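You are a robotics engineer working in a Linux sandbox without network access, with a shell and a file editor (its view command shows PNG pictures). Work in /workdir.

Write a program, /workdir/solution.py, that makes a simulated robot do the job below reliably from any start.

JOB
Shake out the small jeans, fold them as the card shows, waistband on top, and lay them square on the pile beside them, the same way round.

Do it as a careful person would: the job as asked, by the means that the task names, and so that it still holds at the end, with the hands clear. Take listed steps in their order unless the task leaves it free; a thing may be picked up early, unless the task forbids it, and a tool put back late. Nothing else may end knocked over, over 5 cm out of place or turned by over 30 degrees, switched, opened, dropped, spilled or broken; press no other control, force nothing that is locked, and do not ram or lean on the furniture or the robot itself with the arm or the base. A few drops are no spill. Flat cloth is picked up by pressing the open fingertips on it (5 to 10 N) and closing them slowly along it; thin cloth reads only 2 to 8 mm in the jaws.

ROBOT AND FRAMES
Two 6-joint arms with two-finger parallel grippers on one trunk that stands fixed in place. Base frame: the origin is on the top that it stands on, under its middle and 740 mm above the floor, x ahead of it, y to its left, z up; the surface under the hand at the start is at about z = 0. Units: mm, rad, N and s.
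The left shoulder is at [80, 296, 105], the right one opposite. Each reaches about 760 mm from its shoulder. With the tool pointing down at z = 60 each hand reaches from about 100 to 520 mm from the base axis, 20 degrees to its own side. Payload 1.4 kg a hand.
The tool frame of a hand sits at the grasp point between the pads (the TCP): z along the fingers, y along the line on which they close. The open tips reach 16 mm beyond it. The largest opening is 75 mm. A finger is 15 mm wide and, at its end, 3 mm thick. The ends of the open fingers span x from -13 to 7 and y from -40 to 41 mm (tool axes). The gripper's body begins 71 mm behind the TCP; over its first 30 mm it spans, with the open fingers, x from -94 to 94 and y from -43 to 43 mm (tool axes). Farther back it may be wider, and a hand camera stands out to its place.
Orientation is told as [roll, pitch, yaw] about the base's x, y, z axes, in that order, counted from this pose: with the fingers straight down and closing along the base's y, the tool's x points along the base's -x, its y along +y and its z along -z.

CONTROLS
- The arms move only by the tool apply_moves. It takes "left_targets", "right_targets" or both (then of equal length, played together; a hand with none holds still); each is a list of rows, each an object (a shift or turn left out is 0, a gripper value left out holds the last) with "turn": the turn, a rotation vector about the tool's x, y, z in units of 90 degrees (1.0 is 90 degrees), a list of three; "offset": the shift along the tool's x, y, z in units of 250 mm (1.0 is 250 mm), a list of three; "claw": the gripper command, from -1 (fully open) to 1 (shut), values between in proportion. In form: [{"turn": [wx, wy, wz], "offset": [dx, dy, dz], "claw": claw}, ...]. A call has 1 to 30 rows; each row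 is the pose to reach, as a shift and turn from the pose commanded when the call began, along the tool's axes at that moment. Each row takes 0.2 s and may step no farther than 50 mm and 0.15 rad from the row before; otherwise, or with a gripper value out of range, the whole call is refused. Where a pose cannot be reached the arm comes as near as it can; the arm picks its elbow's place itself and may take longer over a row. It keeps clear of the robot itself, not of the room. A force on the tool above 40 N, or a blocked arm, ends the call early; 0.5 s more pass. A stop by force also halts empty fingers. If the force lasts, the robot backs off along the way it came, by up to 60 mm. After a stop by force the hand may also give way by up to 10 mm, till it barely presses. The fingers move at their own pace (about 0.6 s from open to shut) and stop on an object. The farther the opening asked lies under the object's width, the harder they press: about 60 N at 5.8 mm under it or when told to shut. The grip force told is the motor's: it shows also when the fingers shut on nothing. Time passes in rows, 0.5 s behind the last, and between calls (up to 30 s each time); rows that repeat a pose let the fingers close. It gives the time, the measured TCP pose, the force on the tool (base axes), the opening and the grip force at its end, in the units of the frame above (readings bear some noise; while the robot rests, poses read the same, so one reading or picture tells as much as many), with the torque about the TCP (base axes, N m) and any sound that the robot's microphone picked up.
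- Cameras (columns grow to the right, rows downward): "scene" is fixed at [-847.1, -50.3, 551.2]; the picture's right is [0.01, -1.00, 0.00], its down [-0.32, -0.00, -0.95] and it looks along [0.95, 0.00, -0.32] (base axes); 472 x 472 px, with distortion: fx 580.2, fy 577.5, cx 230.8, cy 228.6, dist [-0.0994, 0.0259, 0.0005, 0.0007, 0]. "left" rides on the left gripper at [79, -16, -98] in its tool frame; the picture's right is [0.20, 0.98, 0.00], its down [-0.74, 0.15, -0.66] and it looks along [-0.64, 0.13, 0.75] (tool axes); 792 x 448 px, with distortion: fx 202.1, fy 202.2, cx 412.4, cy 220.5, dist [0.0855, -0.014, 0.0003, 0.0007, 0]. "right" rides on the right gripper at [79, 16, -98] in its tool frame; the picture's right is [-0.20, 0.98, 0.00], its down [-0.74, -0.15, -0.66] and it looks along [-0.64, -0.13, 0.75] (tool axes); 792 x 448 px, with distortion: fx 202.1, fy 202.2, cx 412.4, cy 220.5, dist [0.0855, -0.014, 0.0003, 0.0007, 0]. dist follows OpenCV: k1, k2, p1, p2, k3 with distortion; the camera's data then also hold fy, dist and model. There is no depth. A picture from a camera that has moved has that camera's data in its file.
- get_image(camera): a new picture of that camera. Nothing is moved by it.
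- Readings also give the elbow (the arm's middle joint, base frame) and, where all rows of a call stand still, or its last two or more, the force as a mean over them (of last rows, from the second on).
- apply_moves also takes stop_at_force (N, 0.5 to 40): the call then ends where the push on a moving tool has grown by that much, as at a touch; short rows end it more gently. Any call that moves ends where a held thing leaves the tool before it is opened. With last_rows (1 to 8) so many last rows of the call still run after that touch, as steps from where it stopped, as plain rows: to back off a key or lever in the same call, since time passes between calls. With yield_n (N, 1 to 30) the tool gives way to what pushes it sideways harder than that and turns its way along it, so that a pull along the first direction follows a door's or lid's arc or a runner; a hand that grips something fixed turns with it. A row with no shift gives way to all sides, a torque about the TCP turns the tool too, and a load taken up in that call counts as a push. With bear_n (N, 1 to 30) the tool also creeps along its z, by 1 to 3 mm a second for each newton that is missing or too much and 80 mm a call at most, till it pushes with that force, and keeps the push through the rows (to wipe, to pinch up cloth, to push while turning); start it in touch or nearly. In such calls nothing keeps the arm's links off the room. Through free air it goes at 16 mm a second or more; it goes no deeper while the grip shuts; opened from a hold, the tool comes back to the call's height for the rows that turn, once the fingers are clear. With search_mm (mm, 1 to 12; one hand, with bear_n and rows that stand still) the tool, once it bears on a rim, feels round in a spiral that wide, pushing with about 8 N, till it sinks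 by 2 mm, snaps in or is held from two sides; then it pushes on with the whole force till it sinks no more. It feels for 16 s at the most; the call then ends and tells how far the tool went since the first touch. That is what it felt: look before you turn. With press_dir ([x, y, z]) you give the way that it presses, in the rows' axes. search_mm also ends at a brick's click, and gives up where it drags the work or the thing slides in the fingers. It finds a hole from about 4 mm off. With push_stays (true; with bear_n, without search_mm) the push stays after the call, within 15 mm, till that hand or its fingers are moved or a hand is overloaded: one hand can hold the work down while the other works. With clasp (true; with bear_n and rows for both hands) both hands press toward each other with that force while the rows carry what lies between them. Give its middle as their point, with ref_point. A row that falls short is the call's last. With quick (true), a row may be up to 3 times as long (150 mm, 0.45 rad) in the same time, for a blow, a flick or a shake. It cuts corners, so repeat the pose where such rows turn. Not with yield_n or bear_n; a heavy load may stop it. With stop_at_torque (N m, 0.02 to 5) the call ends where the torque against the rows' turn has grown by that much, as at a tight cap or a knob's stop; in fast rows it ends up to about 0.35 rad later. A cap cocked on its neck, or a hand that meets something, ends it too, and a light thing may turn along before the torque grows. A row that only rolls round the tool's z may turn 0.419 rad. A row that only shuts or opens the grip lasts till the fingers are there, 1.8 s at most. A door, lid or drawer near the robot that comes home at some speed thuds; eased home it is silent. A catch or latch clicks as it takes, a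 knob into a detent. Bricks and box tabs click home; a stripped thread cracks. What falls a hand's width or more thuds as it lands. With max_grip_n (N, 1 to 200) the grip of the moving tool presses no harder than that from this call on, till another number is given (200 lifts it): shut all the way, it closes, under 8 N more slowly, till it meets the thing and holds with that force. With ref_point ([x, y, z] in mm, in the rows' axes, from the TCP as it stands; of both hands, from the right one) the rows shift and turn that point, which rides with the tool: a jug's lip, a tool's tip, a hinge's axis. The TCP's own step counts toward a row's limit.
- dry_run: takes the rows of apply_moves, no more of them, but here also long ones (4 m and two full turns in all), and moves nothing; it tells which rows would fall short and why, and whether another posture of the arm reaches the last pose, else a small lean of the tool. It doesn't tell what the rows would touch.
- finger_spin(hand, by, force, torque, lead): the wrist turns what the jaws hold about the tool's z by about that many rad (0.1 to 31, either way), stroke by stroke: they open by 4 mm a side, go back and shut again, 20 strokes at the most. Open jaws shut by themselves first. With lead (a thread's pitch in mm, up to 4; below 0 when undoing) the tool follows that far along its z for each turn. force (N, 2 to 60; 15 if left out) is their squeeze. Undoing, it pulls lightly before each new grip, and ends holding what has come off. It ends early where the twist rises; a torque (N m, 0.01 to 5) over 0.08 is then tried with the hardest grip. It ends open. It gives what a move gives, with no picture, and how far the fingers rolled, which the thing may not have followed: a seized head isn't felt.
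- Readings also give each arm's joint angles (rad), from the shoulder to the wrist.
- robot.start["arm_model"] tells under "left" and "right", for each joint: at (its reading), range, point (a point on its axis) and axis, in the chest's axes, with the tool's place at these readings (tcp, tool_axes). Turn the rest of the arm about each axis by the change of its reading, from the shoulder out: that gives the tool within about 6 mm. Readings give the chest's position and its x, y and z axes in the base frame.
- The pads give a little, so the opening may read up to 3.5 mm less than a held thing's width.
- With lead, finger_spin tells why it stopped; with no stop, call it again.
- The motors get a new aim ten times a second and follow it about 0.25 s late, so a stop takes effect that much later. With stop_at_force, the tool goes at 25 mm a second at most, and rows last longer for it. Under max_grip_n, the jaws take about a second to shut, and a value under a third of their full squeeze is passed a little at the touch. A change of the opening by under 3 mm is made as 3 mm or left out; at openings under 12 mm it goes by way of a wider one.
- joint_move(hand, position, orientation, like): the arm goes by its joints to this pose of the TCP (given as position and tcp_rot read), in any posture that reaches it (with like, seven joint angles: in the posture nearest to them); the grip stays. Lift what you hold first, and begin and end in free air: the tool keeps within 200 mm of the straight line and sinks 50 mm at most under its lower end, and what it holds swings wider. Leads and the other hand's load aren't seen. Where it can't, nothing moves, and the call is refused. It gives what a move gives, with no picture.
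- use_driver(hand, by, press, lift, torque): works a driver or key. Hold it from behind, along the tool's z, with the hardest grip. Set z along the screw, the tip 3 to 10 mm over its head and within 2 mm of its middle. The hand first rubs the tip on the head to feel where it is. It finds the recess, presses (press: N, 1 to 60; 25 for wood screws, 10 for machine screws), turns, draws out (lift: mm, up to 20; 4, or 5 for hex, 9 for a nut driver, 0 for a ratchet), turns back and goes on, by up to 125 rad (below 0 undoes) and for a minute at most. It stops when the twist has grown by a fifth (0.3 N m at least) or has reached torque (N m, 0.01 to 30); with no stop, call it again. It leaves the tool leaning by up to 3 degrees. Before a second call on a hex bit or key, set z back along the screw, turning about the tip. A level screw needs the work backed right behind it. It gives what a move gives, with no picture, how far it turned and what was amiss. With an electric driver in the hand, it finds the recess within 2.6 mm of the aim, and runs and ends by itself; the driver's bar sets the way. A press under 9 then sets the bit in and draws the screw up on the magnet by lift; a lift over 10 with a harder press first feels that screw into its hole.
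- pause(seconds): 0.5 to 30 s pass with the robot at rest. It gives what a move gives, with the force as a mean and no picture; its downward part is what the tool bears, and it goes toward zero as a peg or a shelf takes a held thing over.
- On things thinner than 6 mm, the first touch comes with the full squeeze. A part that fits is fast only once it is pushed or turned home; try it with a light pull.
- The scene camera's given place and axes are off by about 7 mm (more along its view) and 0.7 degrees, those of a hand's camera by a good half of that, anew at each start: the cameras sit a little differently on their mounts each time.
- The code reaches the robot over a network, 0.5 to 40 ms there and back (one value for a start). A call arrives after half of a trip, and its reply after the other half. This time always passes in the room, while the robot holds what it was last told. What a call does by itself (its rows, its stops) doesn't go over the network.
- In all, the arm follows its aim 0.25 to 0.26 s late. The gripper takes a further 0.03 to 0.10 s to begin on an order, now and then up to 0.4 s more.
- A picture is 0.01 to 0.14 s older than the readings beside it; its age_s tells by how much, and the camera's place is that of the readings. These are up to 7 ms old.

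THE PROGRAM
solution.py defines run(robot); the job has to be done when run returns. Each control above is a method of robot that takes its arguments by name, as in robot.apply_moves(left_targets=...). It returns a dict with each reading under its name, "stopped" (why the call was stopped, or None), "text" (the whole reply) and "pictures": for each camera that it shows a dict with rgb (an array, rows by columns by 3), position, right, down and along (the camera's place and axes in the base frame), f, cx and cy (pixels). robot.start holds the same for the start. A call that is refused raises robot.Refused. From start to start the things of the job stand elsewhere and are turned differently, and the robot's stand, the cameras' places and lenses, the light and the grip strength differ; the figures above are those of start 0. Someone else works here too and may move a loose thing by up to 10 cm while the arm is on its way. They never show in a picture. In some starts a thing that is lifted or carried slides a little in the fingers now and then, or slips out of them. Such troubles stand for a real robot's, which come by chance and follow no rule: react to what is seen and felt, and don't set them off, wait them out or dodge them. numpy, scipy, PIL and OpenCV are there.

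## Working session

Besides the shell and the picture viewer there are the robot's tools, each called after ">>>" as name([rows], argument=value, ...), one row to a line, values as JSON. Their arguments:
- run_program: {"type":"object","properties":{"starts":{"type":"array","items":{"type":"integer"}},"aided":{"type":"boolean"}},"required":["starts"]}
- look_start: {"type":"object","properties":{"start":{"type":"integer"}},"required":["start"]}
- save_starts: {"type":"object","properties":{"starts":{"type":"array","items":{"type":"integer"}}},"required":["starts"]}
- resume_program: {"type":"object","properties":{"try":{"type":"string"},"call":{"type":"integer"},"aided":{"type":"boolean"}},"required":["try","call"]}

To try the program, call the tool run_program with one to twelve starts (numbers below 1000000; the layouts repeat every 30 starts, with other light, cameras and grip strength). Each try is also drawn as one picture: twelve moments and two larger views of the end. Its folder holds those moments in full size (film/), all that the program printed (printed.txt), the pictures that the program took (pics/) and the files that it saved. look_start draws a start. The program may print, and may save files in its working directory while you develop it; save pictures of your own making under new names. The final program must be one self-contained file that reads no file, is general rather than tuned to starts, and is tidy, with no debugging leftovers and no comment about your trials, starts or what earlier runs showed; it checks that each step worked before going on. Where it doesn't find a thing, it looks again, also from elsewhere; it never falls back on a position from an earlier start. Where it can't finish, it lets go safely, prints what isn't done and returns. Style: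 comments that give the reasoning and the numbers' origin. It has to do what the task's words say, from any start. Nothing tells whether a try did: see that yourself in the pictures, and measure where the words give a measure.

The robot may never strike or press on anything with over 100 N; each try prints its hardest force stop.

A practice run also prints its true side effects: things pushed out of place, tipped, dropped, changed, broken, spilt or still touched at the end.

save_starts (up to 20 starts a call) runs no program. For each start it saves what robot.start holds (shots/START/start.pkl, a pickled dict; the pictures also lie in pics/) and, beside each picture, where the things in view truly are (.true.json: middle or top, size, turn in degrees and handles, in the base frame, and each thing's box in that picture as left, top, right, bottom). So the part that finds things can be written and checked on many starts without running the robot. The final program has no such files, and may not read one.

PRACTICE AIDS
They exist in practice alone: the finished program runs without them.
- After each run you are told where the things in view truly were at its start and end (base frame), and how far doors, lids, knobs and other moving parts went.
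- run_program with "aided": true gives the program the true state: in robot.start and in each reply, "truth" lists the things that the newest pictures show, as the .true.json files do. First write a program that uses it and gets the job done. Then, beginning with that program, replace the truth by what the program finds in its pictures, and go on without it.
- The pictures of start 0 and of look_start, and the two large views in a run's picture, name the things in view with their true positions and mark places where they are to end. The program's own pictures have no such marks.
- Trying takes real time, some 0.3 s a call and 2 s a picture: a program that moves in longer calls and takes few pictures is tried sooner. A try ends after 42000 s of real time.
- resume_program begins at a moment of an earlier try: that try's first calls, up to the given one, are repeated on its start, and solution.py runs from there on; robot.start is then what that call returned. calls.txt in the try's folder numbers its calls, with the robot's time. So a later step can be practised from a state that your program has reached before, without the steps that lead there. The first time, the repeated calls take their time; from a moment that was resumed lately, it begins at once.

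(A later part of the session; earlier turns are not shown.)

>>> run_program(starts=[119,147,165,200,159,287,48,221,294,126,86,250], aided=true)

```text
start 119: the program ran to its end; ended at 297 s after 200 calls; force stops 0; side effects: none; picture: runs/042_start119/film.png
truly, at the start (base frame, mm): small jeans middle [236.0, -154.0, 19.0], its own corners (two of the hem, then the upper outer ends) [[158.0, -435.0, 10.0], [319.0, -207.0, 5.0], [307.0, -208.0, 8.0], [239.0, -111.0, 2.0]], the middle of its top edge [324.0, -114.0, 3.0], 39% lying open; folded small jeans middle [494.0, -481.0, 64.0], turned -45.0 degrees; folded small jeans middle [484.0, -484.0, 39.0], turned -44.0 degrees; jeans folding card middle [394.0, 41.0, 133.0], turned -39.0 degrees; folded small jeans middle [495.0, -481.0, 13.0], turned -46.0 degrees
truly, at the end (base frame, mm): small jeans middle [507.0, -470.0, 91.0], its own corners (two of the hem, then the upper outer ends) [[448.0, -464.0, 79.0], [479.0, -461.0, 83.0], [558.0, -363.0, 110.0], [535.0, -372.0, 103.0]], the middle of its top edge [636.0, -439.0, 96.0], 23% lying open; folded small jeans middle [494.0, -481.0, 64.0], turned -45.0 degrees; folded small jeans middle [484.0, -484.0, 39.0], turned -44.0 degrees; folded small jeans middle [495.0, -481.0, 13.0], turned -46.0 degrees; jeans folding card middle [394.0, 41.0, 133.0], turned -39.0 degrees

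start 147: the program ran to its end; ended at 316 s after 208 calls; force stops 0; side effects: none; picture: runs/042_start147/film.png
truly, at the start (base frame, mm): small jeans middle [196.0, -109.0, 19.0], its own corners (two of the hem, then the upper outer ends) [[179.0, -400.0, 10.0], [289.0, -143.0, 5.0], [277.0, -147.0, 8.0], [190.0, -67.0, 2.0]], the middle of its top edge [274.0, -51.0, 3.0], 39% lying open; folded small jeans middle [494.0, -481.0, 64.0], turned -45.0 degrees; folded small jeans middle [484.0, -484.0, 39.0], turned -44.0 degrees; folded small jeans middle [495.0, -481.0, 13.0], turned -46.0 degrees; jeans folding card middle [436.0, 13.0, 133.0], turned -57.0 degrees
truly, at the end (base frame, mm): small jeans middle [501.0, -482.0, 93.0], its own corners (two of the hem, then the upper outer ends) [[429.0, -497.0, 79.0], [419.0, -498.0, 79.0], [564.0, -393.0, 114.0], [558.0, -393.0, 102.0]], the middle of its top edge [630.0, -464.0, 90.0], 22% lying open; folded small jeans middle [494.0, -481.0, 64.0], turned -45.0 degrees; folded small jeans middle [484.0, -484.0, 39.0], turned -44.0 degrees; folded small jeans middle [495.0, -481.0, 13.0], turned -46.0 degrees; jeans folding card middle [436.0, 13.0, 133.0], turned -57.0 degrees

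start 165: the program ran to its end; ended at 365 s after 242 calls; force stops 0; side effects: none; picture: runs/042_start165/film.png
truly, at the start (base frame, mm): small jeans middle [214.0, -73.0, 19.0], its own corners (two of the hem, then the upper outer ends) [[195.0, -364.0, 10.0], [306.0, -107.0, 5.0], [295.0, -111.0, 8.0], [208.0, -31.0, 2.0]], the middle of its top edge [292.0, -16.0, 3.0], 39% lying open; folded small jeans middle [494.0, -481.0, 64.0], turned -45.0 degrees; folded small jeans middle [484.0, -484.0, 39.0], turned -44.0 degrees; folded small jeans middle [495.0, -481.0, 13.0], turned -46.0 degrees; jeans folding card middle [425.0, 17.0, 133.0], turned -55.0 degrees
truly, at the end (base frame, mm): small jeans middle [493.0, -478.0, 92.0], its own corners (two of the hem, then the upper outer ends) [[440.0, -495.0, 79.0], [420.0, -474.0, 79.0], [554.0, -388.0, 111.0], [540.0, -383.0, 102.0]], the middle of its top edge [625.0, -460.0, 104.0], 23% lying open; folded small jeans middle [494.0, -481.0, 64.0], turned -45.0 degrees; folded small jeans middle [484.0, -484.0, 39.0], turned -44.0 degrees; folded small jeans middle [495.0, -481.0, 13.0], turned -46.0 degrees; jeans folding card middle [430.0, 22.0, 133.0], turned -55.0 degrees

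start 200: the program ran to its end; ended at 299 s after 200 calls; force stops 0; side effects: none; picture: runs/042_start200/film.png
truly, at the start (base frame, mm): small jeans middle [297.0, -219.0, 19.0], its own corners (two of the hem, then the upper outer ends) [[271.0, -509.0, 10.0], [389.0, -256.0, 5.0], [377.0, -259.0, 8.0], [292.0, -177.0, 2.0]], the middle of its top edge [377.0, -164.0, 3.0], 39% lying open; jeans folding card middle [536.0, -94.0, 133.0], turned -43.0 degrees; folded small jeans middle [529.0, -516.0, 64.0], turned -45.0 degrees; folded small jeans middle [520.0, -519.0, 39.0], turned -44.0 degrees; folded small jeans middle [531.0, -516.0, 13.0], turned -46.0 degrees
truly, at the end (base frame, mm): small jeans middle [536.0, -518.0, 92.0], its own corners (two of the hem, then the upper outer ends) [[472.0, -543.0, 79.0], [463.0, -521.0, 79.0], [582.0, -412.0, 110.0], [570.0, -429.0, 99.0]], the middle of its top edge [661.0, -479.0, 87.0], 22% lying open; folded small jeans middle [529.0, -516.0, 64.0], turned -45.0 degrees; folded small jeans middle [520.0, -519.0, 39.0], turned -44.0 degrees; folded small jeans middle [531.0, -516.0, 13.0], turned -46.0 degrees

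start 159: the program ran to its end; ended at 308 s after 201 calls; force stops 0; side effects: none; picture: runs/042_start159/film.png
truly, at the start (base frame, mm): small jeans middle [249.0, -150.0, 19.0], its own corners (two of the hem, then the upper outer ends) [[153.0, -425.0, 10.0], [329.0, -208.0, 5.0], [317.0, -208.0, 8.0], [255.0, -108.0, 2.0]], the middle of its top edge [340.0, -115.0, 3.0], 39% lying open; folded small jeans middle [494.0, -481.0, 64.0], turned -45.0 degrees; folded small jeans middle [484.0, -484.0, 39.0], turned -44.0 degrees; folded small jeans middle [495.0, -481.0, 13.0], turned -46.0 degrees; jeans folding card middle [442.0, 65.0, 133.0], turned -44.0 degrees
truly, at the end (base frame, mm): small jeans middle [492.0, -475.0, 92.0], its own corners (two of the hem, then the upper outer ends) [[450.0, -483.0, 79.0], [435.0, -485.0, 79.0], [545.0, -385.0, 113.0], [567.0, -404.0, 100.0]], the middle of its top edge [612.0, -468.0, 104.0], 23% lying open; folded small jeans middle [494.0, -481.0, 64.0], turned -45.0 degrees; folded small jeans middle [484.0, -484.0, 39.0], turned -44.0 degrees; folded small jeans middle [495.0, -481.0, 13.0], turned -46.0 degrees; jeans folding card middle [442.0, 65.0, 133.0], turned -44.0 degrees

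start 287: the program ran to its end; ended at 296 s after 198 calls; force stops 0; side effects: none; picture: runs/042_start287/film.png
truly, at the start (base frame, mm): small jeans middle [213.0, -70.0, 19.0], its own corners (two of the hem, then the upper outer ends) [[182.0, -359.0, 10.0], [305.0, -108.0, 5.0], [293.0, -111.0, 8.0], [209.0, -27.0, 2.0]], the middle of its top edge [294.0, -16.0, 3.0], 39% lying open; folded small jeans middle [494.0, -481.0, 64.0], turned -45.0 degrees; folded small jeans middle [484.0, -484.0, 39.0], turned -44.0 degrees; folded small jeans middle [495.0, -481.0, 13.0], turned -46.0 degrees; jeans folding card middle [514.0, -49.0, 133.0], turned -52.0 degrees
truly, at the end (base frame, mm): small jeans middle [492.0, -488.0, 92.0], its own corners (two of the hem, then the upper outer ends) [[425.0, -492.0, 79.0], [418.0, -501.0, 79.0], [532.0, -389.0, 118.0], [528.0, -395.0, 102.0]], the middle of its top edge [618.0, -449.0, 93.0], 22% lying open; folded small jeans middle [494.0, -481.0, 64.0], turned -45.0 degrees; folded small jeans middle [484.0, -484.0, 39.0], turned -44.0 degrees; folded small jeans middle [495.0, -481.0, 13.0], turned -46.0 degrees; jeans folding card middle [514.0, -49.0, 133.0], turned -52.0 degrees

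start 48: the program ran to its end; ended at 334 s after 221 calls; force stops 0; side effects: none; picture: runs/042_start48/film.png
truly, at the start (base frame, mm): small jeans middle [207.0, -163.0, 19.0], its own corners (two of the hem, then the upper outer ends) [[234.0, -453.0, 10.0], [304.0, -182.0, 5.0], [293.0, -188.0, 8.0], [194.0, -122.0, 2.0]], the middle of its top edge [275.0, -94.0, 3.0], 39% lying open; folded small jeans middle [494.0, -481.0, 64.0], turned -45.0 degrees; folded small jeans middle [484.0, -484.0, 39.0], turned -44.0 degrees; folded small jeans middle [495.0, -481.0, 13.0], turned -46.0 degrees; jeans folding card middle [532.0, -3.0, 133.0], turned -45.0 degrees
truly, at the end (base frame, mm): small jeans middle [498.0, -461.0, 93.0], its own corners (two of the hem, then the upper outer ends) [[443.0, -480.0, 79.0], [459.0, -496.0, 79.0], [543.0, -355.0, 119.0], [509.0, -391.0, 98.0]], the middle of its top edge [588.0, -437.0, 91.0], 22% lying open; folded small jeans middle [494.0, -481.0, 64.0], turned -45.0 degrees; folded small jeans middle [484.0, -484.0, 39.0], turned -44.0 degrees; folded small jeans middle [495.0, -481.0, 13.0], turned -46.0 degrees; jeans folding card middle [532.0, -3.0, 133.0], turned -45.0 degrees

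start 221: the program ran to its end; ended at 304 s after 197 calls; force stops 0; side effects: none; picture: runs/042_start221/film.png
truly, at the start (base frame, mm): small jeans middle [210.0, -84.0, 19.0], its own corners (two of the hem, then the upper outer ends) [[161.0, -371.0, 10.0], [299.0, -128.0, 5.0], [287.0, -130.0, 8.0], [209.0, -41.0, 2.0]], the middle of its top edge [294.0, -35.0, 3.0], 39% lying open; folded small jeans middle [494.0, -481.0, 64.0], turned -45.0 degrees; jeans folding card middle [552.0, -133.0, 133.0], turned -48.0 degrees; folded small jeans middle [484.0, -484.0, 39.0], turned -44.0 degrees; folded small jeans middle [495.0, -481.0, 13.0], turned -46.0 degrees
truly, at the end (base frame, mm): small jeans middle [506.0, -476.0, 92.0], its own corners (two of the hem, then the upper outer ends) [[440.0, -493.0, 79.0], [431.0, -503.0, 79.0], [550.0, -362.0, 111.0], [546.0, -375.0, 96.0]], the middle of its top edge [635.0, -428.0, 92.0], 22% lying open; folded small jeans middle [494.0, -481.0, 64.0], turned -45.0 degrees; folded small jeans middle [484.0, -484.0, 39.0], turned -44.0 degrees; folded small jeans middle [495.0, -481.0, 13.0], turned -46.0 degrees

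start 294: the program ran to its end; ended at 314 s after 207 calls; force stops 0; side effects: none; picture: runs/042_start294/film.png
truly, at the start (base frame, mm): small jeans middle [217.0, -162.0, 19.0], its own corners (two of the hem, then the upper outer ends) [[269.0, -448.0, 10.0], [316.0, -172.0, 5.0], [305.0, -179.0, 8.0], [201.0, -122.0, 2.0]], the middle of its top edge [279.0, -87.0, 3.0], 39% lying open; folded small jeans middle [494.0, -481.0, 64.0], turned -45.0 degrees; jeans folding card middle [530.0, -110.0, 133.0], turned -50.0 degrees; folded small jeans middle [484.0, -484.0, 39.0], turned -44.0 degrees; folded small jeans middle [495.0, -481.0, 13.0], turned -46.0 degrees
truly, at the end (base frame, mm): small jeans middle [497.0, -475.0, 93.0], its own corners (two of the hem, then the upper outer ends) [[431.0, -477.0, 79.0], [435.0, -478.0, 84.0], [561.0, -386.0, 119.0], [566.0, -404.0, 103.0]], the middle of its top edge [594.0, -469.0, 86.0], 22% lying open; folded small jeans middle [494.0, -481.0, 64.0], turned -45.0 degrees; folded small jeans middle [484.0, -484.0, 39.0], turned -44.0 degrees; folded small jeans middle [495.0, -481.0, 13.0], turned -46.0 degrees

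start 126: the program ran to its end; ended at 304 s after 198 calls; force stops 0; side effects: none; picture: runs/042_start126/film.png
truly, at the start (base frame, mm): small jeans middle [215.0, -147.0, 19.0], its own corners (two of the hem, then the upper outer ends) [[260.0, -434.0, 10.0], [313.0, -160.0, 5.0], [302.0, -166.0, 8.0], [200.0, -107.0, 2.0]], the middle of its top edge [279.0, -73.0, 3.0], 39% lying open; folded small jeans middle [494.0, -481.0, 64.0], turned -45.0 degrees; folded small jeans middle [484.0, -484.0, 39.0], turned -44.0 degrees; folded small jeans middle [495.0, -481.0, 13.0], turned -46.0 degrees; jeans folding card middle [449.0, 6.0, 133.0], turned -49.0 degrees
truly, at the end (base frame, mm): small jeans middle [499.0, -481.0, 92.0], its own corners (two of the hem, then the upper outer ends) [[429.0, -486.0, 79.0], [437.0, -497.0, 85.0], [557.0, -383.0, 118.0], [553.0, -382.0, 105.0]], the middle of its top edge [631.0, -455.0, 97.0], 23% lying open; folded small jeans middle [494.0, -481.0, 64.0], turned -45.0 degrees; folded small jeans middle [484.0, -484.0, 39.0], turned -44.0 degrees; folded small jeans middle [495.0, -481.0, 13.0], turned -46.0 degrees; jeans folding card middle [449.0, 6.0, 133.0], turned -49.0 degrees

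start 86: the program ran to its end; ended at 294 s after 196 calls; force stops 0; side effects: none; picture: runs/042_start86/film.png
truly, at the start (base frame, mm): small jeans middle [200.0, -177.0, 19.0], its own corners (two of the hem, then the upper outer ends) [[151.0, -464.0, 10.0], [288.0, -220.0, 5.0], [276.0, -223.0, 8.0], [198.0, -134.0, 2.0]], the middle of its top edge [283.0, -127.0, 3.0], 39% lying open; folded small jeans middle [494.0, -481.0, 64.0], turned -45.0 degrees; folded small jeans middle [484.0, -484.0, 39.0], turned -44.0 degrees; folded small jeans middle [495.0, -481.0, 13.0], turned -46.0 degrees; jeans folding card middle [545.0, -67.0, 133.0], turned -41.0 degrees
truly, at the end (base frame, mm): small jeans middle [498.0, -483.0, 94.0], its own corners (two of the hem, then the upper outer ends) [[409.0, -517.0, 78.0], [402.0, -528.0, 79.0], [563.0, -375.0, 102.0], [554.0, -384.0, 84.0]], the middle of its top edge [591.0, -438.0, 83.0], 21% lying open; folded small jeans middle [494.0, -481.0, 64.0], turned -45.0 degrees; folded small jeans middle [484.0, -484.0, 39.0], turned -44.0 degrees; folded small jeans middle [495.0, -481.0, 13.0], turned -46.0 degrees

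start 250: the program ran to its end; ended at 314 s after 211 calls; force stops 0; side effects: none; picture: runs/042_start250/film.png
truly, at the start (base frame, mm): small jeans middle [197.0, -152.0, 19.0], its own corners (two of the hem, then the upper outer ends) [[236.0, -440.0, 10.0], [295.0, -167.0, 5.0], [284.0, -173.0, 8.0], [183.0, -111.0, 2.0]], the middle of its top edge [263.0, -80.0, 3.0], 39% lying open; folded small jeans middle [494.0, -481.0, 64.0], turned -45.0 degrees; folded small jeans middle [484.0, -484.0, 39.0], turned -44.0 degrees; folded small jeans middle [495.0, -481.0, 13.0], turned -46.0 degrees; jeans folding card middle [477.0, 41.0, 133.0], turned -43.0 degrees
truly, at the end (base frame, mm): small jeans middle [493.0, -486.0, 92.0], its own corners (two of the hem, then the upper outer ends) [[425.0, -476.0, 80.0], [431.0, -496.0, 80.0], [559.0, -398.0, 116.0], [542.0, -390.0, 111.0]], the middle of its top edge [626.0, -468.0, 82.0], 23% lying open; folded small jeans middle [494.0, -481.0, 64.0], turned -45.0 degrees; folded small jeans middle [484.0, -484.0, 39.0], turned -44.0 degrees; folded small jeans middle [495.0, -481.0, 13.0], turned -46.0 degrees; jeans folding card middle [477.0, 41.0, 133.0], turned -43.0 degrees
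```

```bash
cd /workdir; ls; ls runs 2>/dev/null | tail -5; cat dev/b9.py; cat dev/x15.py
```

```text
__pycache__
dev
fin
pics
runs
shots
solution.py
start0
tmp
042_start250
042_start287
042_start294
042_start48
042_start86
exec(open('/workdir/dev/an.py').read())
for run in sys.argv[1:]:
  for st in starts(run):
    T=Try(run,st); o=[]
    for tag,n in (('f',0),('f',1),('sq',0),('sq',1),('f',3)):
        r=T.find('grip_flat+'+tag,n,'left'); o.append('%4d%4d%4d'%tuple(np.array(uvz(marks(r)[4],MEETING))-[0,0,305]) if r and r['truth'] else ' '*12)
    h=T.find('draw_out+hang',0,'scene'); f=T.find('draw_out+f',0,'left'); g=T.find('grip_flat+sq',1,'left')
    y=lambda r:round(((marks(r)[4]-r['tip'])@r['turn'])[1]) if r and r['truth'] else None
    print('%3d'%st,' |'.join(o),'| com',g['truth'] and uvz(g['truth']['centre'],MEETING)[:2],y(f),y(h))


wrap(Arm,'squeeze',lambda r,a,w:(log('SQ',a.side,w,a.width),snap('sq','left','right') if a.side=='right' else None)[3:] or None)
wrap(G,'wanted_shift',lambda r,*a:log('SEE wanted_shift',show(r)))
SLIDE_FORCE=[3,7][N%2]
TURNS=[0,20,-20] if N%2 else [0,-20,20]
_draw_out=draw_out
def draw_out(arm):
    global FIRST_TURN
    lane,run=lane_in(arm.room); shift=np.clip(wanted_shift(arm.room, lane.moved(75, -85, -7)), 0, 45); seen=[]
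    def along(path,turn): return arm.plan([flat(lane, share * run, shift, z, towards + turn, *rest) for share, z, towards, *rest in path])
    arm.follow(along(RAISE[-1:],0))
    for turn,nxt in zip(TURNS,TURNS[1:]+[None]):
        shake(arm); way=along(DRAG,turn); trim=arm.settle(1); arm.follow(way,36,(trim,.5*trim))
        _,w,ap=find_legs(arm.room,watch(arm.other),lane); log('TURN',turn,show(w),show(ap)); seen.append((w,turn))
        if nxt is None: nxt=FIRST_TURN=min(seen)[1]
        arm.other.go(LEFT_ASIDE); arm.follow(along(RAISE,nxt))
    return _draw_out(arm)
def after_run():
    log('END',REC[-1]['truth']); a=ARMS['right']
    if REC[-1]['tag']!='inspect': return
    P=a.room.pile.middle
    def rel(f): return I(*P.of(f.origin),np.degrees(f.angle-P.angle))
    def look():
        f=find_packet(a.room,over_pile(a)); log('PACKET',rel(f),[(uvz(k['centre'],P),k['yaw']) for k in REC[-1]['pile']]); return f
    for d in ((0,32,0),(0,-32,0)) if N%4<2 else ((30,0,0),(0,0,25)):
        f=look(); g=f.moved(*d); log('GOAL',rel(g)); slide(a,f,g); snap('up')
    look()
_inspect=inspect
def inspect(a):
    try: _inspect(a)
    except Trouble as t: print(t)
```

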